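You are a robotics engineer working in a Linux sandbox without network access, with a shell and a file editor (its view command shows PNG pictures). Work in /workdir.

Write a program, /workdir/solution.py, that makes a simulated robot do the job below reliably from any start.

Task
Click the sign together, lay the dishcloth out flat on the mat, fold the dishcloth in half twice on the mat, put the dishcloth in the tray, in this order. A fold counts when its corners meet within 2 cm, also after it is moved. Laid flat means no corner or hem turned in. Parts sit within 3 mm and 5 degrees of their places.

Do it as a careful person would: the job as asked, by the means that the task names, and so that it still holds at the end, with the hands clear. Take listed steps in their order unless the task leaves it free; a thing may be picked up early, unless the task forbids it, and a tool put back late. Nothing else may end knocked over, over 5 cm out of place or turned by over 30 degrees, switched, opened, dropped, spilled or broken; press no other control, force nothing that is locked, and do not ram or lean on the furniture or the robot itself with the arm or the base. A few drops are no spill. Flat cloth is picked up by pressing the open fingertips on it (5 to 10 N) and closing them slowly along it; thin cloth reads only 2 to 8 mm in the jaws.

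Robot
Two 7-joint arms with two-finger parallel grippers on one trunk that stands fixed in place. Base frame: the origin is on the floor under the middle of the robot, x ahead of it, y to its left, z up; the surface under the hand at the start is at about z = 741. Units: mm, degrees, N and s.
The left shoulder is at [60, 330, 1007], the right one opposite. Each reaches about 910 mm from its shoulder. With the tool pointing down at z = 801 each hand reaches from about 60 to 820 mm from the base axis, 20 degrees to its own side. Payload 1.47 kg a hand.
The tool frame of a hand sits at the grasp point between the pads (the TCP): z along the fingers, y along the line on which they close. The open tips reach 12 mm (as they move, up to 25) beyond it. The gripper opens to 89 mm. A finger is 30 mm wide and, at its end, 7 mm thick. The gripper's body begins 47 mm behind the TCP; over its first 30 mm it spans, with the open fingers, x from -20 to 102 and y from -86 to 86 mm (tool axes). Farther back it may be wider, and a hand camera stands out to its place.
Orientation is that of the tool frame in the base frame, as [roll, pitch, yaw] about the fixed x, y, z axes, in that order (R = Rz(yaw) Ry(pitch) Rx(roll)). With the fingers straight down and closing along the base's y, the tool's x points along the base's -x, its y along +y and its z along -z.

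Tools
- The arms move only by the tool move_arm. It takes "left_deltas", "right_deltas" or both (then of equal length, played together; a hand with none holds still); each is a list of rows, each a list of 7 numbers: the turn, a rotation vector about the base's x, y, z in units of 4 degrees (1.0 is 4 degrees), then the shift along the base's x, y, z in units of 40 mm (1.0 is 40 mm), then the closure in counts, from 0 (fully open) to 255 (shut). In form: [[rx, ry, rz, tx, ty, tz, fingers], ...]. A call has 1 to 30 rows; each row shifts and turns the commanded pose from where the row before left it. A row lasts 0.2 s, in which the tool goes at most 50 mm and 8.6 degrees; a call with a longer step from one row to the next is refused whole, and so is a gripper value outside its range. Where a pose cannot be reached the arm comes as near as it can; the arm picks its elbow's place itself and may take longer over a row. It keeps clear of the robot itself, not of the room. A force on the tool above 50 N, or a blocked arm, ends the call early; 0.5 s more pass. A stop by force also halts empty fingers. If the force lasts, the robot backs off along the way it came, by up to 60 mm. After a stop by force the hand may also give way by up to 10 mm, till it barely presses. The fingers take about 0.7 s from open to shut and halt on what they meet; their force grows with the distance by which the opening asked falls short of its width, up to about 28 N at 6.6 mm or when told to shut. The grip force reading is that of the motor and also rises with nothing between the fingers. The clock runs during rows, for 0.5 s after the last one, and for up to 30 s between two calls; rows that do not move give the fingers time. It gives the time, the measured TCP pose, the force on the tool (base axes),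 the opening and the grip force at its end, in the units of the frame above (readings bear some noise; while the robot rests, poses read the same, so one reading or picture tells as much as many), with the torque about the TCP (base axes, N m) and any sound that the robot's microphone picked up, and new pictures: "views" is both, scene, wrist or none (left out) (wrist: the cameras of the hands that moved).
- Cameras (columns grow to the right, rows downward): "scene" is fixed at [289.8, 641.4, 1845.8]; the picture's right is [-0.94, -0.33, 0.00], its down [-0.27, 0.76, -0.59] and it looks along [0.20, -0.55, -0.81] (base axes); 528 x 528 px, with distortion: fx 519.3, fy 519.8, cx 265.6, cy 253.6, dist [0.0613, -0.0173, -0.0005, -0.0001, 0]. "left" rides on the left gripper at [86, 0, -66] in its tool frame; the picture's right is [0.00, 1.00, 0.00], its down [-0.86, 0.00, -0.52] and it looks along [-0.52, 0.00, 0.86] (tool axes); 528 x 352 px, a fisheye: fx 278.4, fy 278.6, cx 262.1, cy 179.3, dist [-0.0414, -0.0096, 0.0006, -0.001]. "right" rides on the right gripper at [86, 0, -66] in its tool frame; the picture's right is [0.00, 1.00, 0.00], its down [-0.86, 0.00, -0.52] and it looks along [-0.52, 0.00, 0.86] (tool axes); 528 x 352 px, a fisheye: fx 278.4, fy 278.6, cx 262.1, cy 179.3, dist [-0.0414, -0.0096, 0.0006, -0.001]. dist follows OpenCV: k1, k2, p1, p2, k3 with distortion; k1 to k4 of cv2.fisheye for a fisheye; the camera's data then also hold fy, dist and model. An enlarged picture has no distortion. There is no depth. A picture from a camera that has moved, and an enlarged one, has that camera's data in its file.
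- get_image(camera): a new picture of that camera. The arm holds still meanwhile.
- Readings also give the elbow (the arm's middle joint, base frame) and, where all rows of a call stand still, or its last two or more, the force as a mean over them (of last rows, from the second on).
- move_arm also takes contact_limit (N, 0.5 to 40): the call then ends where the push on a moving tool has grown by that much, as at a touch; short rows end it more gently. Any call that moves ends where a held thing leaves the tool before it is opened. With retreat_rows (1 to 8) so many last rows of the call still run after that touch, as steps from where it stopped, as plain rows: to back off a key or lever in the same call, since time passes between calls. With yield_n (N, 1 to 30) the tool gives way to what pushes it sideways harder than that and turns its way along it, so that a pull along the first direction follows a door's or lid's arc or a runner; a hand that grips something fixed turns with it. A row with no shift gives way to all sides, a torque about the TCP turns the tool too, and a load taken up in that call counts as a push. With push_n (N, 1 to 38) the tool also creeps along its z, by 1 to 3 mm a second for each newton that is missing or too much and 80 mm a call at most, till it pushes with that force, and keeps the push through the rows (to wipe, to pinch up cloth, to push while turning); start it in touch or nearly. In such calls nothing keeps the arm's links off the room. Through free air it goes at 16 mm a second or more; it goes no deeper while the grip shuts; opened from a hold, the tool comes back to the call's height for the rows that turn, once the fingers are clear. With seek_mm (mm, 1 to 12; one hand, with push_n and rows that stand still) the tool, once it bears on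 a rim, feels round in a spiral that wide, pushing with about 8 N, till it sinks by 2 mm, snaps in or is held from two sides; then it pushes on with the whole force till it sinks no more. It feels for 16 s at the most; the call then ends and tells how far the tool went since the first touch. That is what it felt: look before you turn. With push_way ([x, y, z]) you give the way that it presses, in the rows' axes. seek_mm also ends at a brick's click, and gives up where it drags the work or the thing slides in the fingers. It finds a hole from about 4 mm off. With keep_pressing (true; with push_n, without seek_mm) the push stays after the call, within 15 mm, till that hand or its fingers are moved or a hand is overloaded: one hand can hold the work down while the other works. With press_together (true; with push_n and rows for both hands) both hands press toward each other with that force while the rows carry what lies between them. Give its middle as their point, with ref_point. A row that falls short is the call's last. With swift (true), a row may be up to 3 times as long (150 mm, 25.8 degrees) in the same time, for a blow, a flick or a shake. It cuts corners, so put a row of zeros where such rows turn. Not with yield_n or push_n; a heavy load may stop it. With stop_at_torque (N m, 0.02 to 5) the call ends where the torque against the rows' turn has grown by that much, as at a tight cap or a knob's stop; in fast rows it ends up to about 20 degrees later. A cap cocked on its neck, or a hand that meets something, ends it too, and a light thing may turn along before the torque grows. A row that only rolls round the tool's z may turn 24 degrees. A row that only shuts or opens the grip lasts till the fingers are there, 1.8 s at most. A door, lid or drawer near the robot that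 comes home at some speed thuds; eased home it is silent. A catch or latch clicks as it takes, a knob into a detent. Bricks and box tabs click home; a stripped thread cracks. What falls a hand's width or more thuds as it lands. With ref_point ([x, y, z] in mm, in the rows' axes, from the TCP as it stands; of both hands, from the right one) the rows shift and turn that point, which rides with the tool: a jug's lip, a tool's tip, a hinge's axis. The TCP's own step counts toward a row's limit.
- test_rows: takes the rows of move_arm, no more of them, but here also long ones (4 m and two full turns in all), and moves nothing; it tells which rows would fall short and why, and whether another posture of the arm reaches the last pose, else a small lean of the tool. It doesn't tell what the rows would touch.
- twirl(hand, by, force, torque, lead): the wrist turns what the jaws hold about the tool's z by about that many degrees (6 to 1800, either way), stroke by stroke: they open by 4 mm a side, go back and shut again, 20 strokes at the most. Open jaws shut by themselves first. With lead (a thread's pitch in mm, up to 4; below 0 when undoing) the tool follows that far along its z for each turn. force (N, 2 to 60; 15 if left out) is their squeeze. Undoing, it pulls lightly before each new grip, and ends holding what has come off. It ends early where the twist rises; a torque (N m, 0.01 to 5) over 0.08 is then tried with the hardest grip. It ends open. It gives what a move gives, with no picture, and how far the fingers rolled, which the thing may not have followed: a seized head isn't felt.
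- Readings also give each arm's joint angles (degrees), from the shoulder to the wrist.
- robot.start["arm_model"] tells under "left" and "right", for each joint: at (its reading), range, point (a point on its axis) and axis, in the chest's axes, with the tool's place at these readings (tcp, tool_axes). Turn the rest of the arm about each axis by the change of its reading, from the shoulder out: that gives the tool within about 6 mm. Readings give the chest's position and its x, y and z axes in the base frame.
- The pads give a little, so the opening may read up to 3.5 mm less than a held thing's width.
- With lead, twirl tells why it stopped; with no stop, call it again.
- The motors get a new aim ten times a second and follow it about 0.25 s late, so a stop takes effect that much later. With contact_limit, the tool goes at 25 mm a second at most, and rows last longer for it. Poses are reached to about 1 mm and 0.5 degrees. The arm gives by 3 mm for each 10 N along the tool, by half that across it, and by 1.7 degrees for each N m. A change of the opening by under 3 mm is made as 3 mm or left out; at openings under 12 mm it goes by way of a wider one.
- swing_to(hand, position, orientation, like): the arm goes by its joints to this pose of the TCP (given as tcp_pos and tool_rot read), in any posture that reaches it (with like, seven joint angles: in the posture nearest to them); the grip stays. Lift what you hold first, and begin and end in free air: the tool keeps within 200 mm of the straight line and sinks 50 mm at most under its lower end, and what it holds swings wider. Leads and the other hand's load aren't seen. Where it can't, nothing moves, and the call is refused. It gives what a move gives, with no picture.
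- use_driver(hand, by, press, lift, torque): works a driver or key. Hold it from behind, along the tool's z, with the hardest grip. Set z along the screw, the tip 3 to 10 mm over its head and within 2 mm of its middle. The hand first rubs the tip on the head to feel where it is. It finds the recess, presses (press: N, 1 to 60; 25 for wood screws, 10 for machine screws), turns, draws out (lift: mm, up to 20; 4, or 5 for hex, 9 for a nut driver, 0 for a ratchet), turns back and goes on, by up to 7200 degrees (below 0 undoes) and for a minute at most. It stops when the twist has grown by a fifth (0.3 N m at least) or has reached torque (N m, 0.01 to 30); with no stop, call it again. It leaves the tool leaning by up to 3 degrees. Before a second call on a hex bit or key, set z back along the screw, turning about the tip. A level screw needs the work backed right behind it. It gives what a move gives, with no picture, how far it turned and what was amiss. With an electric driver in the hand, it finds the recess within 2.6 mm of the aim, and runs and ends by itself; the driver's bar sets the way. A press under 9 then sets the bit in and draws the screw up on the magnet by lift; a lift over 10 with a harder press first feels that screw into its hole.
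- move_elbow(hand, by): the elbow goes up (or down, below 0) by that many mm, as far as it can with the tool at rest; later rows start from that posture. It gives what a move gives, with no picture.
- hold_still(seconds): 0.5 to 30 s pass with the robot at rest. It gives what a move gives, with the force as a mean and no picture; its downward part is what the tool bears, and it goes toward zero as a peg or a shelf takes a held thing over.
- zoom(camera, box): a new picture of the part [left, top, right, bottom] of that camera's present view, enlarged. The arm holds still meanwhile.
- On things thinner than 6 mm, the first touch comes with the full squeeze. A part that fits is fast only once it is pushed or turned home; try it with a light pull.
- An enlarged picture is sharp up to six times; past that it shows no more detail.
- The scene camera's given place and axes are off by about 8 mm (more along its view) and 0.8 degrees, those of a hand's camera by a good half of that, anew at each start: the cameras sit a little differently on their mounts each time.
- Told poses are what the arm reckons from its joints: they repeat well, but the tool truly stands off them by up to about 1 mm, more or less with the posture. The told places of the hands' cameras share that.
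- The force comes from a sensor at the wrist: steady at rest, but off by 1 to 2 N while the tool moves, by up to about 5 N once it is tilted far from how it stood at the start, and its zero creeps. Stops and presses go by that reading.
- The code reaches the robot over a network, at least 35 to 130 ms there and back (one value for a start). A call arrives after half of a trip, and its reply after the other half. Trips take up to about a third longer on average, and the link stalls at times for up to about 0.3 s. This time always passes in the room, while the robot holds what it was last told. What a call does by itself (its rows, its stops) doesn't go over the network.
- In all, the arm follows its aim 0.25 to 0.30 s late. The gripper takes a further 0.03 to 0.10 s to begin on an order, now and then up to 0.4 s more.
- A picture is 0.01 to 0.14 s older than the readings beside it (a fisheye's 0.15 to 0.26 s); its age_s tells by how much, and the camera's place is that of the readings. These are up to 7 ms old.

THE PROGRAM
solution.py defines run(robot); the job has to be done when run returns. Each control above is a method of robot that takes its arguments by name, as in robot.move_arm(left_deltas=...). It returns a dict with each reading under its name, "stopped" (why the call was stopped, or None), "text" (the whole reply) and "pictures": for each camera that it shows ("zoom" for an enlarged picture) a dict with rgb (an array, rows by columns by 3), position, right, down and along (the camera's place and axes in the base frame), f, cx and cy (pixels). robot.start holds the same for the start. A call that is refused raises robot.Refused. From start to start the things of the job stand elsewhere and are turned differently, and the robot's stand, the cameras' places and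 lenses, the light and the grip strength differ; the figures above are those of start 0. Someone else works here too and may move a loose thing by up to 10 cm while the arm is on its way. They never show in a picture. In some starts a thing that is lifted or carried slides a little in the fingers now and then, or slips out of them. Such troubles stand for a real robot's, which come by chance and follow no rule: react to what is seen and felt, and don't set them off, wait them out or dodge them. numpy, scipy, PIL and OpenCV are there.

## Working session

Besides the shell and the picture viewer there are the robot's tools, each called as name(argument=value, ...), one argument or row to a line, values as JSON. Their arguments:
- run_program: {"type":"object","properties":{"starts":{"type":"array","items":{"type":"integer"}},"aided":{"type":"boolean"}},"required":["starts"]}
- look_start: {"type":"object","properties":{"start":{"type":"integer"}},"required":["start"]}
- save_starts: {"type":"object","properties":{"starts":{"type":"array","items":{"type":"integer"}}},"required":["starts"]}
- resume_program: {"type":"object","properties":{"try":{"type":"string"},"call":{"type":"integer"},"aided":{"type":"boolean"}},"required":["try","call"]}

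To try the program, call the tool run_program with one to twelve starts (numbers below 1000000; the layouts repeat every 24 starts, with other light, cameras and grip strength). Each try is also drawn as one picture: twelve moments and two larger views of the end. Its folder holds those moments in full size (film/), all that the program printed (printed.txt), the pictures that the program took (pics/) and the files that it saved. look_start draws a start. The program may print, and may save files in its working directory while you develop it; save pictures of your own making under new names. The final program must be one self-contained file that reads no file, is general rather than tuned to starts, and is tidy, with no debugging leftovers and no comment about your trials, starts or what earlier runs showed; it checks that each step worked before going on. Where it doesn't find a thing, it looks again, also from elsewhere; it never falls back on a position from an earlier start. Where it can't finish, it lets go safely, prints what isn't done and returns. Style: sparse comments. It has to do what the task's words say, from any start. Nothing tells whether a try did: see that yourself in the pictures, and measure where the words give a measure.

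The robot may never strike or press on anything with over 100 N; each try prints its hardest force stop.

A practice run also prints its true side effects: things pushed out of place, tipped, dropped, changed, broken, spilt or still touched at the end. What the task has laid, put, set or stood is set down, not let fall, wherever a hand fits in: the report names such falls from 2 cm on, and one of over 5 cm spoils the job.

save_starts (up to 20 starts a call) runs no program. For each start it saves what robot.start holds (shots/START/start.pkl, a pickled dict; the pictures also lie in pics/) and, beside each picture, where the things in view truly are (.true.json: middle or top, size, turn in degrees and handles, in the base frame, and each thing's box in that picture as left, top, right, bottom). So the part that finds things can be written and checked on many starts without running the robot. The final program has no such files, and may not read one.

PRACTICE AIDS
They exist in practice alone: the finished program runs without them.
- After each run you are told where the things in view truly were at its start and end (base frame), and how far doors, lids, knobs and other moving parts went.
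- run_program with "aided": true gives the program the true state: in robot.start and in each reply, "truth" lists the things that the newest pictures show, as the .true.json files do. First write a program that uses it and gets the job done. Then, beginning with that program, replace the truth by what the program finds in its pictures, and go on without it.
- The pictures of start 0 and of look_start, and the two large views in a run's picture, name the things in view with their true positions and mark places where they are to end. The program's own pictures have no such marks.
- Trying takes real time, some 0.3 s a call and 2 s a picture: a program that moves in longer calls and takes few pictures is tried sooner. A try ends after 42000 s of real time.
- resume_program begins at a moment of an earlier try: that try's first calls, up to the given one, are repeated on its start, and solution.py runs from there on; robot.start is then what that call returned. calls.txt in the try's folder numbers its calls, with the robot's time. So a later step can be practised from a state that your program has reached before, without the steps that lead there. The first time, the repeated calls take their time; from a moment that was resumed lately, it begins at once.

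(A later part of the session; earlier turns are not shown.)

```bash
cd /workdir && cat src/h_cloth.py
```

```text
# ---------------------------------------------------------------- seeing the cloth

OPEN, HALF, QUARTER = (400, 282), (400, 141), (200, 141)
CORNERS = np.array([(-1, -1), (1, -1), (1, 1), (-1, 1)])


class Cloth:
    """The cloth's outline as a rectangle of the given size; x runs along it, to the left or away from the robot."""

    def __init__(self, chart, size):
        fabric, ground = chart.layer("cloth", MAT + 1), sum(chart.layer(shade, MAT + 1) for shade in ("mat", "table", "tray"))
        ground = np.minimum(ground, 1)
        mask = largest(grown(grown(grown(fabric > 0.5, 3), -8), 5))
        self.size, self.area = np.array(size, float), mask.sum() * CELL ** 2
        self.match, self.p, self.yaw = chart.slab(np.float32(mask) - ground, size, range(-44, 136, 4))
        fall = np.dstack(np.gradient(cv2.GaussianBlur(np.float32(mask), (0, 0), 1.5)))
        rim = mask & ~grown(mask, -CELL) & grown(ground > 0.5, 8)
        self.rim = (chart.grid[rim] - unit(fall[rim] + 1e-9) * CELL / 2 - self.p[:2]) @ self.R[:2, :2]
        self.corners = np.array([self.point(self.corner(signs)) for signs in CORNERS])

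    R = property(lambda self: turn(Z, self.yaw))

    @property
    def warp(self):
        """How far the worst corner lies from that of a true rectangle."""
        ideal, seen = (CORNERS * self.size / 2) @ (1, 1j), (self.corners - self.corners.mean(0)) @ (1, 1j, 0)
        return np.abs(seen - ideal * np.exp(1j * np.angle(np.vdot(ideal, seen)))).max()

    def is_neat(self, match=0.88):
        return self.match > match and 0.9 < self.area / self.size.prod() < 1.15

    def point(self, local):
        return at(self.p + self.R[:, :2] @ local, MAT)

    def edge(self, axis, sign, place, reach=40):
        """Where the outline crosses this axis on this side, at a place along the other axis."""
        across, along = self.rim[:, axis], self.rim[:, 1 - axis]
        near = ((np.abs(across - sign * self.size[axis] / 2) < 25) & (np.abs(along - place) < reach)
                & (np.abs(along) < self.size[1 - axis] / 2 - 14))
        if near.sum() < 8:
            return sign * self.size[axis] / 2
        return least_squares(lambda v: v[0] + v[1] * (along[near] - place) - across[near],
                             (np.median(across[near]), 0), loss="soft_l1").x[0]

    def span(self, place, side):
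        """How far the outline reaches to this side, at a place along it."""
        near = (np.abs(self.rim[:, 0] - place) < 15) & (self.rim[:, 1] * side > 40)
        return np.median(self.rim[near, 1]) if near.any() else side * self.size[1] / 2

    def corner(self, signs):
        return np.array([self.edge(axis, signs[axis], signs[1 - axis] * self.size[1 - axis] / 2, 90) for axis in (0, 1)])


def look_down(hand, place):
    """A list with a wide picture of this place from above; it is empty if the hand cannot get there."""
    spots = hand.eye.vantages(place, (0, hand.outward(place)), (31, 40, 50), (400,), 12)
    hand.grip(89)
    for spot in sorted(spots, key=lambda spot: spot[3] + 10 * spot[1][2, 2] + 4 * abs(spot[1][1, 0]))[:2]:
        with contextlib.suppress(Failed):
            hand.go(*spot[:3])
            return [hand.eye.wide()]
    return []


def bare_chart(rig, views, leftmost=np.inf):
    if not views:
        raise Failed("no camera can be brought over the cloth")
    chart = Chart(views, rig.low - 12, np.minimum(rig.high, (np.inf, leftmost)))
    mask_known(rig, chart)
    return chart


def see_cloth(rig, centre, size):
    """Measures the cloth in a picture by each hand."""
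    views = []
    for hand in rig.hands:
        hand.other.park()
        views += look_down(hand, centre + Y * hand.sign * size[0] / 5)
    return Cloth(bare_chart(rig, views), size)


# ---------------------------------------------------------------- laying the cloth out

Stance = collections.namedtuple("Stance", "cost hand track posture bodies")


def stances(hand, tracks, opening, drawbacks=0, marks=7):
    """Those tracks of poses that the arm can follow, the easiest first."""
    marks = np.linspace(0, len(tracks[0]) - 1, marks).astype(int)
    p, R = (np.array([[track[i][k] for track in tracks] for i in marks]) for k in (0, 1))
    first, worst = hand.chain.postures(p[0] + Z * 60, R[0])
    q, bodies = first, []
    for pose in zip(p, R):
        q, strain = hand.chain.solve(*pose, q, relax=6)
        worst = np.maximum(worst, strain)
        bodies.append(hand.body(q, opening))
    bodies = np.stack(bodies, 1)
    gap = hand.rig.clearance(bodies, floor=False).min(1)
    cost = worst + np.maximum(0, 25 - gap) / 3 + drawbacks
    return [Stance(cost[i], hand, tracks[i], first[i], bodies[i]) for i in cost.argsort() if worst[i] < 15 and gap[i] > 4]


def easiest(choices):
    if not choices:
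        raise Failed("the hand cannot reach the cloth")
    return choices[0]


def best_pair(lefts, rights, apart=45):
    """The easiest two stances in which the arms keep apart."""
    for pair in sorted(itertools.product(lefts, rights), key=lambda pair: pair[0].cost + pair[1].cost)[:1500]:
        a, b = (stance.bodies[:, stance.bodies[0, :, 3] > 10] for stance in pair)
        if (norm(a[:, :, None, :3] - b[:, None, :, :3]) - a[:, :, None, 3] - b[:, None, :, 3]).min() > apart:
            return pair
    raise Failed("the hands cannot reach the cloth")


def together(hands, tracks, **options):
    """Plays the tracks to their ends; cloth that merely brushes past open fingers is no reason to stop."""
    rig = hands[0].rig
    while tracks[0]:
        stopped = rig.play(dict(zip(hands, tracks)), **options)
        if stopped and ("left the tool" not in stopped or all(track[0][2] is None and hand.opening == 0
                                                              for hand, track in zip(hands, tracks))):
            raise Failed(stopped)
        tracks = [track[rig.rows_played:] for track in tracks]


def approach(chosen, opening):
    """Brings the hands to just above the beginnings of their tracks."""
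    hands = [stance.hand for stance in chosen]
    order = sorted(chosen, key=lambda stance: stance.hand.sign * stance.track[0][0][1])
    order[0].hand.other.park()
    for stance in order:
        stance.hand.grip(opening)
        stance.hand.go(stance.track[0][0] + Z * 60, stance.track[0][1], stance.posture)
    together(hands, [[(stance.track[0][0] + Z * z, None, None) for z in (40, 22, 10, 5, 5)] for stance in chosen])
    return hands


def rise(hands):
    together(hands, [[(hand.aim_p + Z * z, None, None) for z in (8, 20, 40, 65, 90)] for hand in hands])


def pressings(hand, way, places):
    """Stances for pressing on one of these places of the cloth (along, across, drawback) as it goes its way."""
    tracks, drawbacks = [], []
    for (along, across, drawback), spin, tilt in itertools.product(places, range(0, 360, 45), (0, 22)):
        tips = [at(pose, MAT) + turn(Z, pose[2]) @ (along, across, 0) for pose in way]
        tools = [tool(pose[2] + spin, tilt) for pose in way]
        if min(p[0] for p in tips) > hand.rig.low[0] + 36:
            tracks.append([(p - R[:, 2] * tip(45) + Z * 15 * sin(tilt), R) for p, R in zip(tips, tools)])
            drawbacks.append(drawback + tilt / 3)
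    return stances(hand, tracks, 45, np.array(drawbacks)) if tracks else []


def slide(chosen):
    """Draws the cloth along under the fingertips."""
    hands = approach(chosen, 45)
    press = dict(push_n=6, push_way=[0, 0, -1])
    together(hands, [[(None, None, None)] * 5 for _ in hands], **press)
    together(hands, [[(at(p, stance.hand.aim_p[2]), R, None) for p, R in stance.track] for stance in chosen], **press)
    rise(hands)


def uncover(rig):
    """Draws the cloth back from the parts, as far as it can hang over the table's edge without sliding off."""
    cloth = see_cloth(rig, rig.mat[0] + Y * 350, OPEN)
    report(rig, cloth, 'cover')
    far = (cloth.corners[1] + cloth.corners[2]) / 2
    pull = min(85, far[0] - rig.low[0] - 250)
    if pull > 20 and abs(cloth.yaw) < 40:
        way = np.linspace(at(cloth.p, cloth.yaw), at(cloth.p - X * pull, cloth.yaw), 8)
        choices = []
        for hand in rig.hands:
            sides = hand.sign * np.array([105, 75, 45])
            alongs = (rig.low[0] + 42 + pull - cloth.p[0] + sides * sin(cloth.yaw)) / cos(cloth.yaw)
            choices.append(pressings(hand, way, list(zip(alongs, sides, (0, 2, 5)))))
        slide(best_pair(*choices))


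def way_round(cloth, centre, yaw):
    """Poses (x, y, yaw) that swing the cloth round its far corner, which first draws back from what stands behind."""
    corner = np.array([200, -141, 0])
    start, end = cloth.p + cloth.R @ corner, centre + turn(Z, yaw) @ corner
    way = []
    for t in np.linspace(0, 1, 2 + int((7 * abs(yaw - cloth.yaw) + norm(end - start)) / 18)):
        shares = (min(1, 2.5 * t), t * t, 0) if start[0] > end[0] else (min(1, 2.5 * t), t, 0)
        now = cloth.yaw + (yaw - cloth.yaw) * t
        way.append(at(start + (end - start) * shares - turn(Z, now) @ corner, now))
    return way


def swing_round(rig, cloth, centre, yaw):
    way = way_round(cloth, centre, yaw)
    pair = best_pair(pressings(rig.left, way, [(160, -105, 0), (125, -105, 3), (160, -60, 3)]),
                     pressings(rig.right, way, [(along, -105, along / 15 + 11) for along in range(-155, 30, 20)]))
    dbg('slide', [(float(s.cost.round(1)), fmt((s.track[0][0] - cloth.p) @ cloth.R)) for s in pair])
    slide(pair)


def square_up(rig, cloth, centre, yaw):
    """Draws the two corners of one long edge to their places, which pulls the rest straight."""
    R = turn(Z, yaw)
    misses = CORNERS * OPEN / 2 - ((cloth.corners - centre) @ R)[:, :2]
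    pair = max(((1, 0), (2, 3)), key=lambda pair: sum(norm(misses[i]) + misses[i, 1] * CORNERS[i, 1] for i in pair))
    choices = []
    for hand, i in zip(rig.hands, pair):
        begin = cloth.corners[i] - R[:, :2] @ (CORNERS[i] * 36)
        end = begin + R[:, :2] @ (misses[i] + CORNERS[i] * (2, 0))
        choices.append(pressings(hand, np.linspace(at(begin, yaw), at(end, yaw), 8), [(0, 0, 0)]))
    dbg('square', pair, fmt(misses))
    slide(best_pair(*choices))


def lay_out(rig, place):
    centre, yaw = rig.mat
    hem = centre + np.linspace((-141, -200, 10), (141, -200, 10), 9)
    goal = centre + Y * np.clip(35 - rig.fixtures["tray"][0].distance(hem).min(), 0, 14)
    for _ in range(6):
        cloth = see_cloth(rig, place, OPEN)
        report(rig, cloth, 'open')
        on_mat = (np.abs((cloth.corners - centre) @ turn(Z, yaw))[:, :2] < (160, 226)).all()
        if on_mat and cloth.warp < 7:
            return cloth
        if norm(cloth.p - goal) > 45 or abs(cloth.yaw - yaw - 90) > 12:
            swing_round(rig, cloth, goal, yaw + 90)
        else:
            square_up(rig, cloth, goal, yaw + 90)
        place = centre
    raise Hopeless("the cloth could not be laid out on the mat")
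```

```bash
cd /workdir && cat src/i_fold.py && cat src/j_main.py && cat dev/e65.py
```

```text
# ---------------------------------------------------------------- folding

def ease(n):
    return (1 - cos(180 * ramp(n))) / 2


def fold_track(p, R, middle, goal, way, hang, twist=0.0):
    """Lifts the cloth till it hangs, turns it about its middle and lays it down, dragging the hem at first so that it trails."""
    lay = polyline([(-hang - 100, hang), (-hang - 80, hang - 10), (60 - hang, hang - 50), (-3, 11)], 16)
    lay = np.vstack([lay, (0, 7)])
    top = goal - way * (hang + 100)
    moves = [(middle + Z * hang * t, 0) for t in (0, *ramp(hang // 12))]
    moves += [(middle + (top - middle) * t + Z * hang, twist * t) for t in (*ease(14), 1, 1, 1)]
    moves += [(goal + way * d + Z * z, twist) for d, z in lay]
    return [(centre + turn(Z, angle) @ (p - middle), turn(Z, angle) @ R) for centre, angle in moves]


def pinch(hands, least, opening):
    closing = [(None, None, opening)] * 5 + [(None, None, opening * (1 - t)) for t in ramp(8)] + [(None, None, 0)] * 2
    together(hands, [closing] * len(hands), push_n=CFG['pp'], push_way=[0, 0, -1])
    dbg2('pinch', [float(hand.width) for hand in hands][::-1 if CFG.get('near') else 1])
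    if min(hand.width for hand in hands) < least:
        together(hands, [[(hand.aim_p + Z * 6, None, w) for w in (20, 40, 50, 50)] for hand in hands])
        rise(hands)
        raise Failed("the cloth was not pinched")


def fold(rig, pair, way, least, opening, hang, first=None):
    """Pinches the two ends of a middle line, lifts the cloth till it hangs double and lays it down this way."""
    hands = approach(pair, opening)
    if first and CFG['pull']:
        back = unit(at(first.p - first.other.p, 0))
        pinch([first], 0, opening)
        together([first], [first.line(first.aim_p + Z * CFG['pz'], step=4) + first.line(first.aim_p + Z * CFG['pz'] + back * CFG['pull'], step=4)[1:] + [(None, None, None)]])
        if CFG['pics'] > 1: dzoom(first.other, first.other.p - Z * 25, 90)
        pinch([first.other], least, opening)
    else:
        pinch(hands, least, opening)
    pair = [s._replace(track=[(p + unit(at(s.hand.p - s.hand.other.p, 0)) * CFG['taut' if first else 'taut1'] / 2 * min(1, i / 6), R) for i, (p, R) in enumerate(s.track)]) for s in pair]
    n = hang // 12 + 1
    if first and CFG['pics'] > 1:
        together(hands, [[(p, R, None) for p, R in stance.track[1:3]] + [(None, None, None)] * 3 for stance in pair])
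        for hand in (first.other, first): dzoom(hand, hand.p - Z * 25, 110)
    together(hands, [[(p, R, None) for p, R in stance.track[3 if first and CFG['pics'] > 1 else 1:n]] + [(None, None, None)] * 3 for stance in pair]); hung(rig, 'up', unit(at(hands[0].p - hands[1].p, 0)))
    trace(rig, 'hang', way, first)
    for a, b, tag in ((n, n + 17, 'top'), (n + 17, n + 28, 'mid'), (n + 28, 999, 'end')):
        together(hands, [[(p, R, None) for p, R in stance.track[a:b]] for stance in pair]); trace(rig, tag, way, first)
    together(hands, [[(hand.aim_p + way * w / 2, None, w) for w in (10, 20, 30, 40, 50, 50)] for hand in hands])
    rise(hands); trace(rig, 'free', way, first)


def fold_lengthwise(rig, cloth):
    """Leaves the lower layer a little proud, for the second fold to take hold of."""
    ends = (cloth.corners[1] + cloth.corners[2]) / 2, (cloth.corners[0] + cloth.corners[3]) / 2
    middle, along = (ends[0] + ends[1]) / 2, unit(ends[0] - ends[1])
    away = np.cross(along, Z)
    goal = middle + away * ((rig.mat[0] - middle) @ away + CFG['fx'])
    choices = []
    for hand, end in zip(rig.hands, ends):
        p = end - along * hand.sign * CFG['in1'] - away * CFG['off'] + Z * tip(50)
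        choices.append(stances(hand, [fold_track(p, tool(bearing(along) + spin + CFG['psi']), middle, goal, turn(Z, CFG['slant']) @ away, 151) for spin in (0, 180)], 50))
    fold(rig, best_pair(*choices), away, 1.2, 50, 151)


def fold_across(rig, strip):
    """One hand takes the crease, the other the lower layer's margin, which carries the upper layer with it."""
    c = CFG
    local = (strip.corners - strip.p) @ strip.R
    mids = {1: local[2:, 0].mean(), -1: local[:2, 0].mean()}; half = local[:, 0].mean()
    grips = []
    for side, lean, inset, skew in ((1, c['ln'], c['inn'], 0), (-1, c['lf'], c['inf'], c['sk'])):
        R = tool(bearing(strip.R[:, 1] * side) + c['psi2'], -lean)
        grips.append((strip.point(((half + (mids[side] - half) * c['bi']) - skew, strip.edge(1, side, half) - side * inset)) - R @ (15 if lean > 0 else -15, 0, tip(c['o2'])), R))
    middle = strip.point((half, 0))
    for twist, (sense, reach), near in itertools.product((0, 15, 25), [(c['sense'], r) for r in (100, 60, 130, 25, 155)], (1, 0)):
        way = turn(Z, twist * (2 * near - 1)) @ strip.R[:, 0] * sense; c['way'] = way
        goal = at((middle[0], rig.mat[0][1]), MAT) + way * reach
        with contextlib.suppress(Failed):
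            pair = best_pair(*(stances(hand, [fold_track(*grips[near != i], middle, goal, way, 210, twist * (2 * near - 1))], c['o2'], marks=16)
                               for i, hand in enumerate(rig.hands)), c['apart'])
            break
    else:
        raise Failed("the hands cannot reach the cloth")
    dbg2('way', twist, reach, sense, near, 'grips', [fmt(p + R @ (15, 0, tip(c['o2'])) - rig.mat[0]) for p, R in grips])
    c['near'] = near
    fold(rig, pair, way, c['least2'], c['o2'], 210, rig.hands[1 - near])
    together(rig.hands, [hand.line(hand.aim_p + Y * hand.sign * 110 + Z * 60, rows=6) for hand in rig.hands])
    return goal - way * 100


def scoop_place(cloth, end, bite):
    """Where the tool starts to scoop the middle of this end of the cloth."""
    side = cloth.edge(1, -1, end * (cloth.size[0] / 2 - 35)) + cloth.size[1] / 2 - 2 + CFG['so'] * end
    return cloth.point((cloth.edge(0, end, side, 25) - end * (bite / 2 - 4), side)) + Z * (tip(bite + 8) + 2)


def scoop(stance, outward, bite, thickness, least):
    """Takes all layers at an edge: one finger holds them down while the other, bearing on the mat, sweeps them up."""
    hand, opening, (p, R), axis = stance.hand, bite + 8, stance.track[0], np.cross(outward, Z)
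    roll = np.degrees(thickness / (opening + 7))
    approach([stance], opening)
    hand.play(hand.line(R=turn(axis, -roll) @ R) + [(None, None, None)] * 3)
    idle, unloaded = hand.torque, hand.force
    push = CFG['push']; aim = (CFG['share'] - 0.5) * (opening + 7)
    for _ in range(5):
        together([hand], [[(None, turn(axis, -roll) @ R, None)] * 6], push_n=push)
        load = hand.force - unloaded
        lever = (1000 * (hand.torque - idle) @ axis - tip(opening) * load @ outward) / max(load[2], 3)
        dbg2('lever %.1f aim %.1f roll %.2f' % (lever, aim, roll), hand.p, load, hand.width)
        if abs(lever - aim) < 4:
            break
        roll += (aim - lever) * push / 320
    start = hand.aim_p
    sweep = [(start - outward * opening / 2 * t, turn(axis, -roll - CFG['droll'] * t) @ R, opening * (1 - t)) for t in ramp(CFG['sweep'])]
    together([hand], [sweep + [(None, None, 0)] * 6], push_n=push)
    w, low = float(hand.width), hand.aim_p
    together([hand], [hand.line(low + Z * 30 - outward * 3, R, step=8) + [(None, None, None)] * 2])
    dbg('scoop', w, float(hand.width)); CFG['read'] = w, float(hand.width); CFG['C'] = corners_true(hand.rig, True)
    if hand.width < least:
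        together([hand], [hand.line(low + Z * 10, step=8) + [(low + Z * 10 + outward * w / 2, None, w) for w in range(14, 85, 14)]])
        rise([hand])
        raise Failed("not all layers of the cloth were taken")


def see_tray(rig):
    """Places the tray afresh and returns a chart of it."""
    rig.left.park()
    tray = rig.fixtures["tray"][0]
    views = [view for d in (-70, 70) for view in look_down(rig.right, at(tray.centre, TABLE) + tray.R[:, 0] * d)]
    if not views:
        raise Failed("no camera can be brought over the tray")
    find_tray(rig, Chart(views))
    centre = rig.fixtures["tray"][0].centre
    return Chart(views, centre - (210, 130, 0), centre + (210, 130, 0))


@contextlib.contextmanager
def hollow_tray(rig):
    """Lets the tray count by its sloping walls alone."""
    tray = rig.fixtures["tray"][0]
    rig.fixtures["tray"] = [Box(tray.centre + tray.R[:, axis] * sign * (tray.half[axis] - inset), tray.R @ turn((Y, -X)[axis], sign * lean),
                                np.where(np.arange(3) == axis, 6, (*(2 * tray.half[:2]), 64 / cos(lean))))
                            for axis, inset, lean in ((0, 33, 45), (1, 22, 32)) for sign in (1, -1)]
    try:
        yield tray
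    finally:
        rig.fixtures["tray"] = [tray]


def ways_into(tray, p, outward, hang):
    """Tracks that lift the cloth by its end, carry it and lay it down along the tray, the tool leaning ahead of it."""
    lay = polyline([(-150, hang + 75), (-125, hang + 5), (-76, hang - 30), (CFG['tx'], 22)], 14)
    for way, spin, lean in itertools.product((-1, 1), (90, -90), (45, 36)):
        ahead, R = tray.R[:, 0] * way, tool(bearing(outward) + spin)
        axis, twist = np.cross(Z, ahead), wrap(bearing(ahead) - bearing(outward))
        leaning = turn(axis, lean) @ turn(Z, twist) @ R
        laying = [(at(tray.centre, 744) + ahead * d + Z * z - leaning[:, 2] * tip(0), leaning) for d, z in lay]
        top = p + Z * (hang + 45) - outward * 40
        lifting = [(p + (top - p) * t, R) for t in ramp(12)]
        carrying = [(top + (laying[0][0] - top) * t + Z * 30 * sin(180 * t), turn(axis, lean * t) @ turn(Z, twist * t) @ R)
                    for t in ease(38)]
        parted = laying[-1][0] + turn(axis, lean) @ -ahead * 14
        leaving = [(parted + ahead * 70 * t + Z * 36 * max(0, t - 0.4), leaning) for t in ramp(8)]
        yield [(p, R), *lifting, *carrying, *laying, *leaving], (45 - lean) / 3 + way


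def put_away(rig, quarter, bite):
    """Scoops up the cloth by its open end and lays it into the tray, where that end unrolls over the lower finger."""
    hand, outward = rig.right, turn(Z, CFG['sy']) @ quarter.R[:, 0] * CFG['end']
    p = scoop_place(quarter, CFG['end'], bite)
    with hollow_tray(rig) as tray:
        tracks, drawbacks = zip(*ways_into(tray, p - outward * (bite / 2 + 7) + Z * 30, outward, quarter.size[0] + 15 - bite))
        stance = easiest(stances(hand, [[(p, track[0][1]), *track] for track in tracks], 34, np.array(drawbacks), 24))
    dbg2('way', stance.cost.round(1), stance.track[-1][1][:, 2])
    scoop(stance, outward, bite, 4.0, CFG['least'])
    rows = [(p, R, None) for p, R in stance.track[2:]]
    together([hand], [rows[:12] + [(None, None, None)] * 2]); hung(rig, 'lift', hand.R[:, 0])
    together([hand], [rows[12:50] + [(None, None, None)] * 2]); hung(rig, 'hang', hand.R[:, 0])
    together([hand], [rows[50:-8]])
    dbg2('laid', float(hand.width))
    up = hand.aim_R[:, 1] * np.sign(hand.aim_R[2, 1])
    together([hand], [[(hand.aim_p + up * (w - 6) / 2, None, w) for w in (14, 22, 34, 34)] + rows[-8:]])
    rise([hand])
    hand.move(at(tray.centre, 960), tool(bearing(hand.aim_R[:, 0] + hand.aim_R[:, 2] * 1e-6)))
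    return unit(at(-stance.track[-1][1][:, 2], 0))


# ---------------------------------------------------------------- the job

def persist(rig, step):
    """Runs a step, which begins by looking, until it has worked."""
    for attempt in range(3):
        try:
            return step(rig, attempt)
        except Failed as why:
            print(f"Trying again: {why}.")
            back_off(rig)
    raise Hopeless("it failed three times")


def first_fold(rig, attempt):
    fold_lengthwise(rig, lay_out(rig, rig.mat[0] + Y * (0 if attempt else 350)))


def second_fold(rig, attempt):
    strip = see_cloth(rig, rig.mat[0] + X * 35, HALF)
    report(rig, strip, 'strip')
    if not strip.is_neat():
        raise Failed("the first fold is not neat")
    fold_across(rig, strip, CFG['d'] + 4 * attempt)


def into_tray(rig, attempt):
    see_tray(rig)
    quarter = see_cloth(rig, rig.mat[0] + X * 35, QUARTER)
    report(rig, quarter, 'quarter'); rig.right.eye.zoom(quarter.p, 260)
    if not quarter.is_neat():
        raise Failed("the second fold is not neat")
    put_away(rig, quarter, CFG['td'] + 3 * attempt)
    laid = Cloth(see_tray(rig), QUARTER)
    report(rig, laid, 'tray'); rig.right.eye.zoom(laid.p, 300)
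def unshear(rig,strip,d):
    choices=[]; diag=unit(strip.corners[2]-strip.corners[0])
    for hand,i in zip(rig.hands,(2,0)):
        begin=strip.corners[i]-strip.R[:,:2]@(CORNERS[i]*36)
        choices.append(pressings(hand,np.linspace(at(begin,90),at(begin+diag*hand.sign*d,90),8),[(0,0,0)]))
    slide(best_pair(*choices))

def release(hand, leaving):
    up = hand.aim_R[:, 1] * np.sign(hand.aim_R[2, 1])
    together([hand], [[(hand.aim_p + up * (w - 6) / 2, None, w) for w in (14, 22, 34, 34)] + leaving])
    rise([hand])

def put_side(rig, quarter, bite):
    hand, outward = rig.right, -quarter.R[:, 1]
    p = quarter.point((CFG['so'], quarter.edge(1, -1, CFG['so'], 25) + bite / 2 - 4)) + Z * (tip(bite + 8) + 2)
    with hollow_tray(rig) as tray:
        tracks, drawbacks = zip(*ways_into(tray, p - outward * (bite / 2 + 7) + Z * 30, outward, 141 + 15 - bite))
        stance = easiest(stances(hand, [[(p, track[0][1]), *track] for track in tracks], 34, np.array(drawbacks), 24))
    scoop(stance, outward, bite, 4.0, 0)
    rows = [(p, R, None) for p, R in stance.track[2:]]
    together([hand], [rows[:12] + [(None, None, None)] * 2]); hung(rig, 'lift', hand.R[:, 1]); rig.call('zoom',camera='scene',box=scene_box(rig,hand.p-Z*80,70))
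    together([hand], [rows[12:-8]])
    release(hand, rows[-8:])
    hand.move(at(tray.centre, 960), tool(bearing(hand.aim_R[:, 0] + hand.aim_R[:, 2] * 1e-6)))

def scene_box(rig,P,hw):
    pic=[r for r in LOG if 'scene' in (r.get('pictures') or {})][-1]['pictures']['scene']; u=np.clip(View(pic,Z,np.eye(3),0).project(P),hw,528-hw)
    return [int(k) for k in (*(u-hw),*(u+hw))]

def ways_over(tray, p, outward):
    across = tray.R[:, 0] if abs(tray.R[1, 0]) > abs(tray.R[1, 1]) else tray.R[:, 1]
    goal = tray.centre + np.cross(across, Z) * np.clip((p - tray.centre) @ np.cross(across, Z), -45, 45)
    ahead = unit(at(goal - p, 0)); length = norm(at(goal - p, 0)); slant = abs(ahead @ across); rim = length - 137 / slant
    way = polyline([(0, 30), (max(5, rim - 130), 35), (max(10, rim - 50), 100), (rim + 20, max(92, CFG['H'])), (rim + CFG['Hs'], CFG['H']), (length + CFG['dx'], 24)], CFG['ds'])
    for spin, lean in itertools.product((90, -90), (36, 28, 20, 12)):
        R, axis, twist = tool(bearing(outward) + spin), np.cross(Z, ahead), wrap(bearing(ahead) - bearing(outward))
        track = []
        for i, (s, z) in enumerate(way):
            t = min(1, (i + 1) / 10); now = turn(axis, lean * t) @ turn(Z, twist * t) @ R
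            track.append((at(p, MAT) + ahead * s + Z * z - now[:, 2] * tip(0), now))
        parted = track[-1][0] + turn(axis, lean) @ -ahead * 14
        leaving = [(parted + ahead * 35 * t + Z * 60 * t * t, now) for t in ramp(8)]
        yield [(p, R), *track, *leaving], (45 - lean) / 3

def put_drag(rig, quarter, bite):
    hand, outward = rig.right, -quarter.R[:, 0]
    p = scoop_place(quarter, -1, bite)
    with hollow_tray(rig) as tray:
        tracks, drawbacks = zip(*ways_over(tray, p - outward * (bite / 2 + 7) + Z * 30, outward))
        stance = easiest(stances(hand, [[(p, track[0][1]), *track] for track in tracks], 34, np.array(drawbacks), 24))
    dbg2('way', stance.cost.round(1), stance.track[-1][1][:, 2])
    scoop(stance, outward, bite, 4.0, 0)
    rows = [(p, R, None) for p, R in stance.track[2:]]; n = len(rows) - 8
    together([hand], [rows[:n * 2 // 5]]); dbg('a', spread(corners_true(rig, True)).round())
    together([hand], [rows[n * 2 // 5:n * 7 // 10]]); dbg('b', spread(corners_true(rig, True)).round(), float(hand.width)); rig.call('zoom',camera='scene',box=scene_box(rig,hand.p-Z*40+Y*60,60))
    together([hand], [rows[n * 7 // 10:n]]); dbg('c', spread(corners_true(rig, True)).round())
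    release(hand, rows[-8:])
    hand.move(at(tray.centre, 960), tool(bearing(hand.aim_R[:, 0] + hand.aim_R[:, 2] * 1e-6)))


def uv(rig,tag,u,v):
    C=corners_true(rig,True); d=(C[[0,2,3]]-C[1])@np.array([u,v]).T; dbg(tag,fmt(d),'c1',fmt((C[1]-rig.mat[0])@np.array([u,v]).T),'S%.0f'%spread(C)); return d
def tug(rig,q):
    c=CFG; v=q.R[:,0]*-np.sign(c['way']@q.R[:,0]); end=np.sign(v@q.R[:,0]); side=np.sign(q.R[0,1]); u=q.R[:,1]*side
    C=corners_true(rig); top=[0,1] if C[:2,2].mean()>C[2:,2].mean() else [2,3]; low=[i for i in range(4) if i not in top]
    fan=(C[low].mean(0)-C[top].mean(0))@u
    if fan<4: dbg('fan %.0f'%fan); return False
    along=q.edge(0,end,side*45,25)-end*c['tv']; crease=q.span(along,side)-side*fan*(1-c['tv']/200)
    P=q.point((along,crease-side*c['ti']))+Z*3; o=c['to']; choices=[]
    for hand in rig.hands:
        tracks=[]
        for spin in (0,180):
            R=tool(bearing(u),-c['tl']); p=P-R@(15*np.sign(c['tl']),0,tip(o))
            tracks.append([(p+u*t*30,R@turn(Z,spin)) for t in (0,.5,1)])
        choices+=stances(hand,tracks,o,marks=3)
    st=easiest(sorted(choices,key=lambda s:s.cost)); (hand,)=approach([st],o); p0=hand.aim_p; b=c['tb']
    together([hand],[[(None,None,o)]*5+[(p0-v*b*o/2*t,None,o*(1-t)) for t in ramp(8)]+[(None,None,0)]*2],push_n=c['tp'],push_way=[0,0,-1])
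    low=hand.aim_p; w=float(hand.width); uv(rig,'pinch %.1f fan %.0f'%(w,fan),u,v)
    if c['pics']>1: dzoom(hand,hand.p-Z*25,160)
    move=u*(fan*c['tg']+c['t0'])
    together([hand],[hand.line(low+Z*c['tz'],step=3)+[(low+Z*c['tz']+move*t,None,None) for t in ramp(6)]+[(low+Z*1.5+move,None,None)]+[(None,None,None)]*2])
    uv(rig,'pulled',u,v); p1=hand.aim_p
    opening=[(p1+v*b*o/2*t,None,o*t) for t in ramp(8)]+[(None,None,None)]*2
    if c['tr']: together([hand],[[(None,None,None)]*3+opening],push_n=c['tr'],push_way=[0,0,-1])
    else: together([hand],[opening])
    rise([hand]); return True
def run(robot):
    global QUIET,CAP; QUIET=True; c=CFG
    rig=recall(robot); keep(rig); line=[l for l in open('/workdir/dev/cfgs.txt') if l.startswith('%d '%rig.layout)][0][3:].strip(); print('CFG',line)
    c.update(dx=55,ds=10,how='drag',H=120,Hs=120,tv=32,ti=6,tl=-8,to=50,tb=1,tp=5,tz=6,tg=1,t0=0,tr=0); c.update(eval('dict(%s)'%line))
    try:
        cloth=lay_out(rig,rig.mat[0]+Y*350); dbg('flat')
        ORDER[:]=[]; fold_lengthwise(rig,cloth); place=rig.mat[0]
        dbg('folded')
        half=see_cloth(rig,place,HALF); report(rig,half,'strip')
        if c['dp']:
            unshear(rig,half,c['dp']); half=see_cloth(rig,place,HALF); report(rig,half,'strip')
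        QUIET=False; place=fold_across(rig,half)
        pass
        q=see_cloth(rig,place,QUARTER); report(rig,q,'quarter'); rig.right.eye.zoom(q.p,300)
        if spread(corners_true(rig))>70: return
        if c['sense']>0:
            for _ in range(2):
                if not tug(rig,q): break
                q=see_cloth(rig,place,QUARTER); report(rig,q,'quarter'); rig.right.eye.zoom(q.p,300)
            return
        if spread(corners_true(rig))>26: return
        dict(hang=put_away,side=put_side,drag=put_drag)[c['how']](rig,q,c['td'])
        laid=Cloth(see_tray(rig),QUARTER); report(rig,laid,'tray'); rig.right.eye.zoom(laid.p,300)
    except (Failed,Hopeless) as why: print('FAILED',why); peek(rig,'end')
```

```bash
cd /workdir && cat src/b_view.py src/c_fit.py src/d_parts.py
```

```text
# ---------------------------------------------------------------- cameras

class View:
    """A hand camera's picture; the mount is a turn and a shift that correct the told camera, in tool axes."""

    def __init__(self, picture, p, R, width, mount=np.zeros(6)):
        self.picture, self.p, self.R, self.width = picture, p, R, float(width)
        self.rgb = picture["rgb"].astype(np.float32)
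        self.size = np.array(self.rgb.shape[1::-1])
        self.focal = np.array([picture["f"], picture.get("fy", picture["f"])])
        self.middle = np.array([picture["cx"], picture["cy"]])
        self.fisheye = picture["dist"] if picture.get("model") == "fisheye" else None
        self.mounted(mount)

    def mounted(self, mount):
        self.mount = mount
        twist = Rotation.from_rotvec(self.R @ mount[3:], degrees=True).as_matrix()
        self.origin = self.picture["position"] + self.R @ mount[:3]
        self.axes = np.array([self.picture[k] for k in ("right", "down", "along")]) @ twist.T
        return self

    def project(self, points):
        q = (points - self.origin) @ self.axes.T
        if self.fisheye is None:
            return q[..., :2] / np.maximum(q[..., 2:], 1) * self.focal + self.middle
        r = norm(q[..., :2])[..., None] + 1e-9
        angle = np.minimum(np.arctan2(r, q[..., 2:]), 1.4)
        return q[..., :2] / r * angle * np.polyval([*self.fisheye[::-1], 1], angle ** 2) * self.focal + self.middle

    def rays(self, pixels):
        q = (np.asarray(pixels, float) - self.middle) / self.focal
        if self.fisheye is None:
            return unit(np.concatenate([q, np.ones_like(q[..., :1])], -1)) @ self.axes
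        angle = r = norm(q)[..., None] + 1e-9
        for _ in range(6):
            angle = r / np.polyval([*self.fisheye[::-1], 1], angle ** 2)
        return np.concatenate([q / r * np.sin(angle), np.cos(angle)], -1) @ self.axes

    def onto(self, pixels, z):
        rays = self.rays(pixels)
        return self.origin + rays * (z - self.origin[2]) / np.minimum(rays[..., 2:], -1e-3)


class Eye:
    def __init__(self, hand):
        self.hand, self.mount, self.calibrated = hand, np.zeros(6), False
        start = hand.rig.robot.start
        first = start["pictures"].get(hand.side) or hand.rig.call("get_image", camera=hand.side)["pictures"][hand.side]
        self.lens = View(first, hand.p, hand.R, hand.width)
        self.place = hand.R.T @ (first["position"] - hand.p)
        self.axis = hand.R.T @ first["along"]

    def view(self, picture):
        return View(picture, self.hand.p, self.hand.R, self.hand.width, self.mount)

    def wide(self):
        self.hand.rig.settle()
        return self.view(self.hand.rig.call("get_image", camera=self.hand.side)["pictures"][self.hand.side])

    def zoom(self, point, size):
        """An enlarged picture about this many millimetres across."""
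        hand, lens = self.hand, self.lens.mounted(self.mount)
        hand.rig.settle()
        point = lens.p + lens.R @ hand.R.T @ (point - hand.p)
        half = np.clip(np.arctan(size / 2 / norm(point - lens.origin)) * lens.focal[0], 30, lens.size[1] / 2 - 1)
        middle = np.clip(lens.project(point), half, lens.size - half)
        box = [int(v) for v in (*(middle - half), *(middle + half))]
        return self.view(hand.rig.call("zoom", camera=hand.side, box=box)["pictures"]["zoom"])

    def pose(self, point, R, distance, pitch=0.0):
        """Where the TCP has to be to see the point at this distance, so many degrees above the picture's middle."""
        return point - R @ (turn(Y, pitch) @ self.axis * distance + self.place)

    def vantages(self, point, azimuths, tilts, distances, pitch=12.0, alone=False):
        """Reachable, clear poses (p, R, q, strain) from which the point is seen."""
        hand = self.hand
        poses = [(self.pose(point, tool(azimuth, tilt), distance, pitch), tool(azimuth, tilt))
                 for azimuth in azimuths for tilt in tilts for distance in distances]
        q, strain = hand.chain.postures(*map(np.array, zip(*poses)))
        clear = hand.room(q, 89, alone=alone) > 12
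        return [(*pose, q[i], strain[i]) for i, pose in enumerate(poses) if clear[i] and strain[i] < 9]
# ---------------------------------------------------------------- outlines

def block(x, y, z):
    return np.array(list(itertools.product(x, y, z)), float)


def barrel(rings, x=0.0):
    """A convex body of revolution about z, from (radius, height) pairs."""
    return np.array([(x + r * cos(a), r * sin(a), z) for r, z in rings for a in range(0, 360, 15)])


def fingers(width):
    w, t = width / 2, tip(width)
    pieces = (block((-15, 15), (w, w + 7), (t - 40, t)), block((-10, 10), (w + 7, w + 14), (t - 40, t - 13)),
              block((-18, 18), (w - 1, w + 21), (t - 52, t - 33)), block((-19, 19), (max(w - 8, 2), w + 34), (t - 66, t - 50)),
              block((-20, 20), (max(w - 22, 0), w + 52), (t - 90, t - 62)))
    return [piece * (1, side, 1) for piece in pieces for side in (1, -1)]


PALM = [block((-52, 38), (-52, 52), (-260, -46)), block((30, 110), (-20, 20), (-125, -60))]


def placed(pieces, p, R):
    return [piece @ R.T + p for piece in pieces]


def stencil(view, pieces, margin=0.0):
    """The pixels that convex pieces cover, grown by a margin in pixels."""
    mask = np.zeros(view.rgb.shape[:2], np.uint8)
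    for piece in pieces:
        ahead = piece[(piece - view.origin) @ view.axes[2] > 5]
        if len(ahead):
            hull = cv2.convexHull(np.clip(view.project(ahead) * 8, -30000, 30000).round().astype(np.int32))
            cv2.fillConvexPoly(mask, hull, 1, shift=3)
    return cv2.distanceTransform(1 - mask, cv2.DIST_L2, 3) <= margin


def own_hand(view, margin):
    return stencil(view, placed(fingers(view.width), view.p, view.R), margin)


def sample(image, pixels):
    pixels = np.asarray(pixels, np.float32)
    flat = pixels.reshape(len(pixels), -1, 2)
    values = cv2.remap(image.astype(np.float32), flat, None, cv2.INTER_LINEAR, borderMode=cv2.BORDER_REPLICATE)
    return values.reshape(pixels.shape[:-1] + image.shape[2:])


def outline(view, pieces, screens, spacing):
    """Points on the outline of convex pieces that no screening box hides, and the outward normals in the picture."""
    flat = [view.project(piece).astype(np.float32) for piece in pieces]
    orders = [cv2.convexHull(corners, returnPoints=False)[:, 0] for corners in flat]
    points, normals = [], []
    for i, (piece, order) in enumerate(zip(pieces, orders)):
        for a, b in zip(order, np.roll(order, -1)):
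            n = int(norm(piece[b] - piece[a]) / spacing + 0.6)
            along = flat[i][b] - flat[i][a]
            if n == 0 or norm(along) < 1.5:
                continue
            normal = unit([along[1], -along[0]])
            line = piece[a] + (piece[b] - piece[a]) * (ramp(n) - 0.5 / n)[:, None]
            for point, outside in zip(line, (view.project(line) + 2 * normal).tolist()):
                if all(j == i or cv2.pointPolygonTest(flat[j][orders[j]], outside, False) < 0 for j in range(len(pieces))):
                    points.append(point)
                    normals.append(normal)
    points, normals = np.reshape(points, (-1, 3)), np.reshape(normals, (-1, 2))
    pixels = view.project(points)
    shown = ((pixels > 3) & (pixels < view.size - 4)).all(1)
    for box in screens:
        shown &= ~box.hides(view.origin, points, 1.5)
    return points[shown], normals[shown]


def edges(likeness, pixels, normals, reach):
    """Offset and height of the steepest fall in likeness along each normal; with several kinds of likeness any counts."""
    t = np.arange(-int(reach) - 4, int(reach) + 5)
    across = normals[:, None, None, ::-1] * (1, -1) * np.array([-2, 0, 2])[:, None]
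    profile = sample(likeness, pixels[:, None, None] + normals[:, None, None] * t[:, None, None] + across).mean(2)
    fall = (profile[:, :-6] + 2 * profile[:, 1:-5] + 2 * profile[:, 2:-4]
            - 2 * profile[:, 4:-2] - 2 * profile[:, 5:-1] - profile[:, 6:]) / 5
    fall, t = fall if likeness.ndim == 2 else norm(np.maximum(fall, 0)), t[3:-3]
    best = 1 + (fall * (1 - 0.3 * (t / t[-1]) ** 2))[:, 1:-1].argmax(1)
    a, b, c = (fall[np.arange(len(best)), best + k] for k in (-1, 0, 1))
    return t[best] + np.clip((a - c) / (2 * np.minimum(a - 2 * b + c, -1e-6)), -1, 1), b


def fit(sights, p, R, freedom, reaches=(6, 4, 2, 1, 0.7), slack=0.0, contrast=0.12, spacing=1.5):
    """Moves a model till its outline lies on the edges in the pictures.

    A sight is (view, likeness, screens, pieces); freedom is how far the model may be expected to shift and turn
    along its own axes, slack how far true edges may lie off it. Returns the pose and the share of the outline that an edge confirms.
    """
    freedom, state, support = np.array(freedom, float), np.zeros(6), 0.0

    def pose(v):
        return p + R @ (v[:3] * freedom[:3]), R @ Rotation.from_rotvec(v[3:] * freedom[3:], degrees=True).as_matrix()

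    for reach in reaches:
        p1, R1 = pose(state)
        found, heights = [], []
        for view, likeness, screens, pieces in sights:
            points, normals = outline(view, placed(pieces, p1, R1), screens, spacing)
            if len(points):
                scale = view.focal[0] / norm(points - view.origin)
                offsets, height = edges(likeness, view.project(points), normals, max(2, (reach + slack) * scale.mean()))
                found.append((view, (points - p1) @ R1, view.project(points) + normals * offsets[:, None], normals / scale[:, None]))
                heights.append(height)
        if sum(map(len, heights)) < 12:
            return p1, R1, 0.0
        heights = np.concatenate(heights)
        weights = np.clip(heights / contrast - 0.5, 0, 1)

        def misses(v):
            p2, R2 = pose(v)
            return np.concatenate([((view.project(local @ R2.T + p2) - target) * normal).sum(1) for view, local, target, normal in found])

        for _ in range(4):
            miss = misses(state)
            J = np.stack([(misses(state + 1e-3 * d) - miss) / 1e-3 for d in np.eye(6)], 1)
            weight = weights / (1 + (miss / (0.3 * reach + 2 * slack)) ** 2) ** 2 / (0.6 * reach) ** 2
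            state = state - np.linalg.solve(J.T @ (J * weight[:, None]) + np.eye(6), J.T @ (weight * miss) + state)
        if reach >= 1:
            support = np.mean((np.abs(misses(state)) < reach + slack) & (heights > contrast))
    return *pose(state), support


# ---------------------------------------------------------------- the parts of the sign

def tint(weights):
    """A likeness made of weighted sums of the logarithms of red, green and blue."""
    return lambda view: np.log(cv2.GaussianBlur(view.rgb, (0, 0), 0.7) + 4) @ np.float32(weights)


def gleam(view):
    """Steel differs from the ground in hue and is lighter than its own shadow; its highlights are cut off."""
    light = tint((0.4, 0.3, 0.3))(view)
    ground = np.log(cv2.medianBlur(np.uint8(view.rgb @ (0.4, 0.3, 0.3)), 151) + 4.0)
    return np.dstack([HUE(view), 0.95 * np.minimum(light - ground, 0.12)])


Grip = collections.namedtuple("Grip", "take hold width firm drawback")
WARM, RED, YELLOW, DARK = map(tint, ((1, 0, -1), (1, -1, 0), (0, 1, -1), (1, 0, -1.7)))
HUE = tint(np.kron(((1.5, 0.75), (0, -1.5), (-1.5, 0.75)), (1, -1)))
ANY = tint(np.kron(((0.3, 1, 0.5), (0.3, 0, -1), (0.3, -1, 0.5)), (1, -1)))


class Part:
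    """Its own x runs along it and its z points up in the finished sign; the origin is in the middle of its underside."""

    solid, handles, spins = [], [], (0, 180)
    travel, resists, takes, slack = 11, 6, 37, 0
    shade, levels, core, lies, raised, facing = "black", (0.4,), 1, [(np.eye(3), 0)], 0, 0

    def __init__(self, p, R):
        self.holder, self.host, self.local, self.confirmed, self.fumbled = None, None, (np.array(p, float), R), False, 0

    @property
    def pose(self):
        carrier = self.holder or self.host
        return self.local if carrier is None else (carrier.p + carrier.R @ self.local[0], carrier.R @ self.local[1])

    def place(self, p, R, holder=None, host=None):
        self.holder, self.host = holder, host
        carrier = holder or host
        self.local = (p, R) if carrier is None else (carrier.R.T @ (p - carrier.p), carrier.R.T @ R)

    p = property(lambda self: self.pose[0])
    R = property(lambda self: self.pose[1])
    height = property(lambda self: max(piece[:, 2].max() for piece in self.solid))
    centre = property(lambda self: self.p + self.R[:, 2] * self.height / 2)
    crown = height
    name = property(lambda self: type(self).__name__.lower())

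    def stands_on(self, other):
        return self is other or (self.host is not None and self.host.stands_on(other))

    def pieces(self):
        return placed(self.solid, *self.pose)

    def boxes(self):
        return boxed(self.solid, *self.pose)

    def balls(self):
        balls = np.vstack([balls_in(piece.min(0) - 1, piece.max(0) + 1, 6) for piece in self.solid])
        return np.c_[balls[:, :3] @ self.local[1].T + self.local[0], balls[:, 3]]

    def look(self):
        """The pieces whose outline shows in a picture, and the likeness that shows it."""
        return self.solid, DARK

    def guesses(self):
        """The poses that a rough sighting leaves open."""
        return [(self.p + self.R @ shift, self.R) for shift in (0 * Y, 5 * Y, -5 * Y)]

    def rests(self, spot):
        """Poses in which it can be put aside."""
        return [(spot, turn(Z, yaw)) for yaw in range(0, 360, 30)]

    def stances(self):
        """The orientations that it may take on as the fingers close, each with its drawback."""
        return [(self.R, 0.0)]

    def leans(self):
        return range(-60, 61, 10)

    def grips(self):
        p, R = self.pose
        floor = min(piece[:, 2].min() for piece in self.pieces())
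        grips = []
        for (middle, size, firm), (stance, drawback), axis in itertools.product(self.handles, self.stances(), range(3)):
            width = size[axis]
            if abs(stance[2, axis]) > 0.3 or width > 80:
                continue
            for y, lean in itertools.product((stance[:, axis], -stance[:, axis]), self.leans()):
                z = turn(y, lean) @ unit(y * y[2] - Z)
                axes = np.stack([np.cross(y, z), y, z], 1)
                tips = p + stance @ middle + 10 * z
                lowest = tips[2] - 15 * abs(axes[2, 0]) - (width / 2 + 12) * abs(y[2])
                tcp = tips + Z * max(0, floor + 1.3 - lowest) - tip(width) * z
                awkward = drawback + (width > 40) + 2 * (not firm) + (lean / 45) ** 2 * (self.name != "post")
                grips.append(Grip((R.T @ (tcp - p), R.T @ axes), (stance.T @ (tcp - p), stance.T @ axes),
                                  width, firm and width < 40, awkward))
        return grips


class Foot(Part):
    solid = [block((-55, 55), (-27.5, 27.5), (0, 14)), *(barrel([(4.4, 14), (4.4, 25)], x) for x in (-32, 32))]
    face = np.vstack([block((d - 55, 55 - d), (d - 27.5, 27.5 - d), (z,)) for d, z in ((0.25, 11.3), (0.9, 13), (3, 14))])

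    def look(self):
        return [self.face], WARM


class Post(Part):
    """Polished: only what faces up shows, for the rest mirrors the table."""

    solid = [barrel([(9, 0), (9, 60)]), barrel([(4.4, 60), (4.4, 68.5), (3, 71)])]
    handles = [((0, 0, 35), (18, 18, 71), True), ((0, 0, 14), (18, 18, 99), False), ((0, 0, 52), (18, 18, 99), False)]
    spins, shade, levels, core, lies = range(0, 360, 20), "steel", (0.8,), (0.85, 0.65, 1), [(turn(Y, 90), 0), (np.eye(3), 0.3)]
    upright = property(lambda self: self.R[2, 2] > 0.8)
    slack = property(lambda self: 0 if self.upright else 0.6)

    def look(self):
        if self.upright:
            return self.solid, ANY
        up = self.R[2]
        side = unit(np.cross(up, Z))
        arc = [s * side * across + up * height for across, height in ((7.4, 3), (6.4, 6.4), (3.4, 8.3)) for s in (1, -1)]
        return [np.array([q * scale + Z * z for q in arc for z in ends]) for scale, ends in ((1, (0, 60)), (0.55, (60, 70.5)))], gleam

    def guesses(self):
        ways = [self.R] if self.upright else [self.R, turn(Z, 180) @ self.R]
        return [(self.centre - R[:, 2] * back, R) for R in ways for back in ((35.5,) if self.upright else (18, 27, 36, 45))]

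    def rests(self, spot):
        return [(spot + Z * 9 - heading(yaw) * 35, turn(Z, yaw) @ turn(Y, 90)) for yaw in range(0, 360, 30)]

    def stances(self):
        if self.upright:
            return [(self.R @ turn(Z, spin), 0.0) for spin in range(0, 90, 15)]
        level = turn(Z, bearing(self.R[:, 2])) @ turn(Y, 90)
        return [(level @ turn(Z, spin), (spin / 9) ** 2) for spin in (-14, -7, 0, 7, 14)]

    def leans(self):
        return (-70, -55, 55, 70) if self.upright else (-35, -20, 0, 20, 35)


class Frame(Part):
    solid = [block((-46.7, 46.7), (-9.8, 9.8), (0, 17)), *(block((38 * s, 47 * s), (-4.4, 4.4), (17, 55.5)) for s in (1, -1))]
    handles = [((0, 0, 8.5), (94, 20, 17), True), *(((x, 0, 42), (9, 99, 28), False) for x in (42.5, -42.5))]
    crown, levels, lies = 17, (0.28, 0.6), [(np.eye(3), 0), (turn(X, 90), 0.15)]


class Card(Part):
    solid, travel, takes = [block((-42, 42), (-0.8, 0.8), (0, 60))], 39, 10
    handles = [((0, 0, 49), (84, 2, 22), True)]
    shade, levels, raised, facing = "yellow", (0.3, 0.6, 0.9), 8, 0.5

    def look(self):
        return [block((-42, 42), (-0.7, 0.7), (0 if self.holder or self.host else 13, 60))], YELLOW

    def rests(self, spot):
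        return []

    def stances(self):
        return [(turn(Z, bearing(self.R[:, 0])) @ turn(X, lean), (lean / 4) ** 2) for lean in (-6, -3, 0, 3, 6)]


class Clip(Part):
    solid, travel, resists = [block((-34.8, 34.8), (-5.9, 5.9), (0, 29.7))], 10, 9.5
    handles = [((0, 0, 18), (70, 12, 24), True)]
    shade, levels, lies = "red", (0.5, 0.9), [(np.eye(3), 0), (turn(X, 90), 0.15)]

    def look(self):
        return self.solid, RED


def screens(rig, part):
    """What may stand between a camera and this part."""
    return ([box for other in rig.parts if other is not part for box in other.boxes()] + rig.fixtures.get("block", [])
            + [box for hand in rig.hands for box in boxed(fingers(hand.width) + PALM, hand.p, hand.R)])


def measure(rig, part, views, shift, twist, reaches=(8, 5, 3, 2, 1, 0.6), axes=np.eye(3)):
    """Fits the part and all on it to the pictures; it may shift and twist by about so much along the given axes."""
    (p, R), pivot, sights = part.pose, part.centre, []
    for member in (other for other in rig.parts if other.stands_on(part)):
        pieces, likeness = member.look()
        local = [(piece - pivot) @ axes for piece in placed(pieces, *member.pose)]
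        sights += [(view, likeness(view), screens(rig, member), local) for view in views]
    p1, R1, support = fit(sights, pivot, axes, np.maximum([*shift, *twist], 0.01), reaches, part.slack)
    if support > 0.35:
        part.place(p1 + R1 @ axes.T @ (p - pivot), R1 @ axes.T @ R, part.holder, part.host)
    return support


def calibrate(hand, foot):
    """Finds how the camera really sits on the hand, from views of the foot's top."""
    eye, p, R = hand.eye, at(foot.p, TABLE), foot.R
    hand.other.park()
    spots = eye.vantages(p, hand.outward(p) + np.arange(-90, 91, 30), (15, 35, 55), (215, 260))
    chosen = sorted(spots, key=lambda spot: spot[3])[:1]
    for _ in range(min(6, len(spots) - 1)):
        chosen.append(max(spots, key=lambda spot: min(norm(turn_between(spot[1], other[1])) for other in chosen) - spot[3]))
    seen = []
    for spot in sorted(chosen, key=lambda spot: spot[2][6]):
        hand.go(*spot[:3])
        view = eye.zoom(p, 165)
        p1, R1, support = fit([(view, WARM(view), screens(hand.rig, foot), [foot.face])], p, R,
                              (8, 8, 8, 2, 2, 3), (16, 12, 8, 5, 3, 2, 1, 0.6, 0.4), spacing=2)
        if support > 0.6:
            seen.append((view, view.project(foot.face @ R1.T + p1)))
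    if len(seen) < 4:
        raise Failed("the foot is not where it was seen")

    def misses(v):
        face = foot.face @ (turn(Z, v[9]) @ R).T + p + v[6:9]
        return np.ravel([(view.mounted(v[:6]).project(face) - corners) * norm(p - view.origin) / view.focal[0]
                         for view, corners in seen])

    v = least_squares(lambda v: np.r_[misses(v) / 0.4, v[:3] / 4, v[3:6] / 0.4, v[8] / 0.5], np.zeros(10), loss="soft_l1").x
    if misses(v).std() > 0.8:
        raise Failed("the views of the foot do not agree")
    eye.mount, eye.calibrated = v[:6], True
    foot.place(at(p + v[6:9], TABLE), turn(Z, v[9]) @ R)
```

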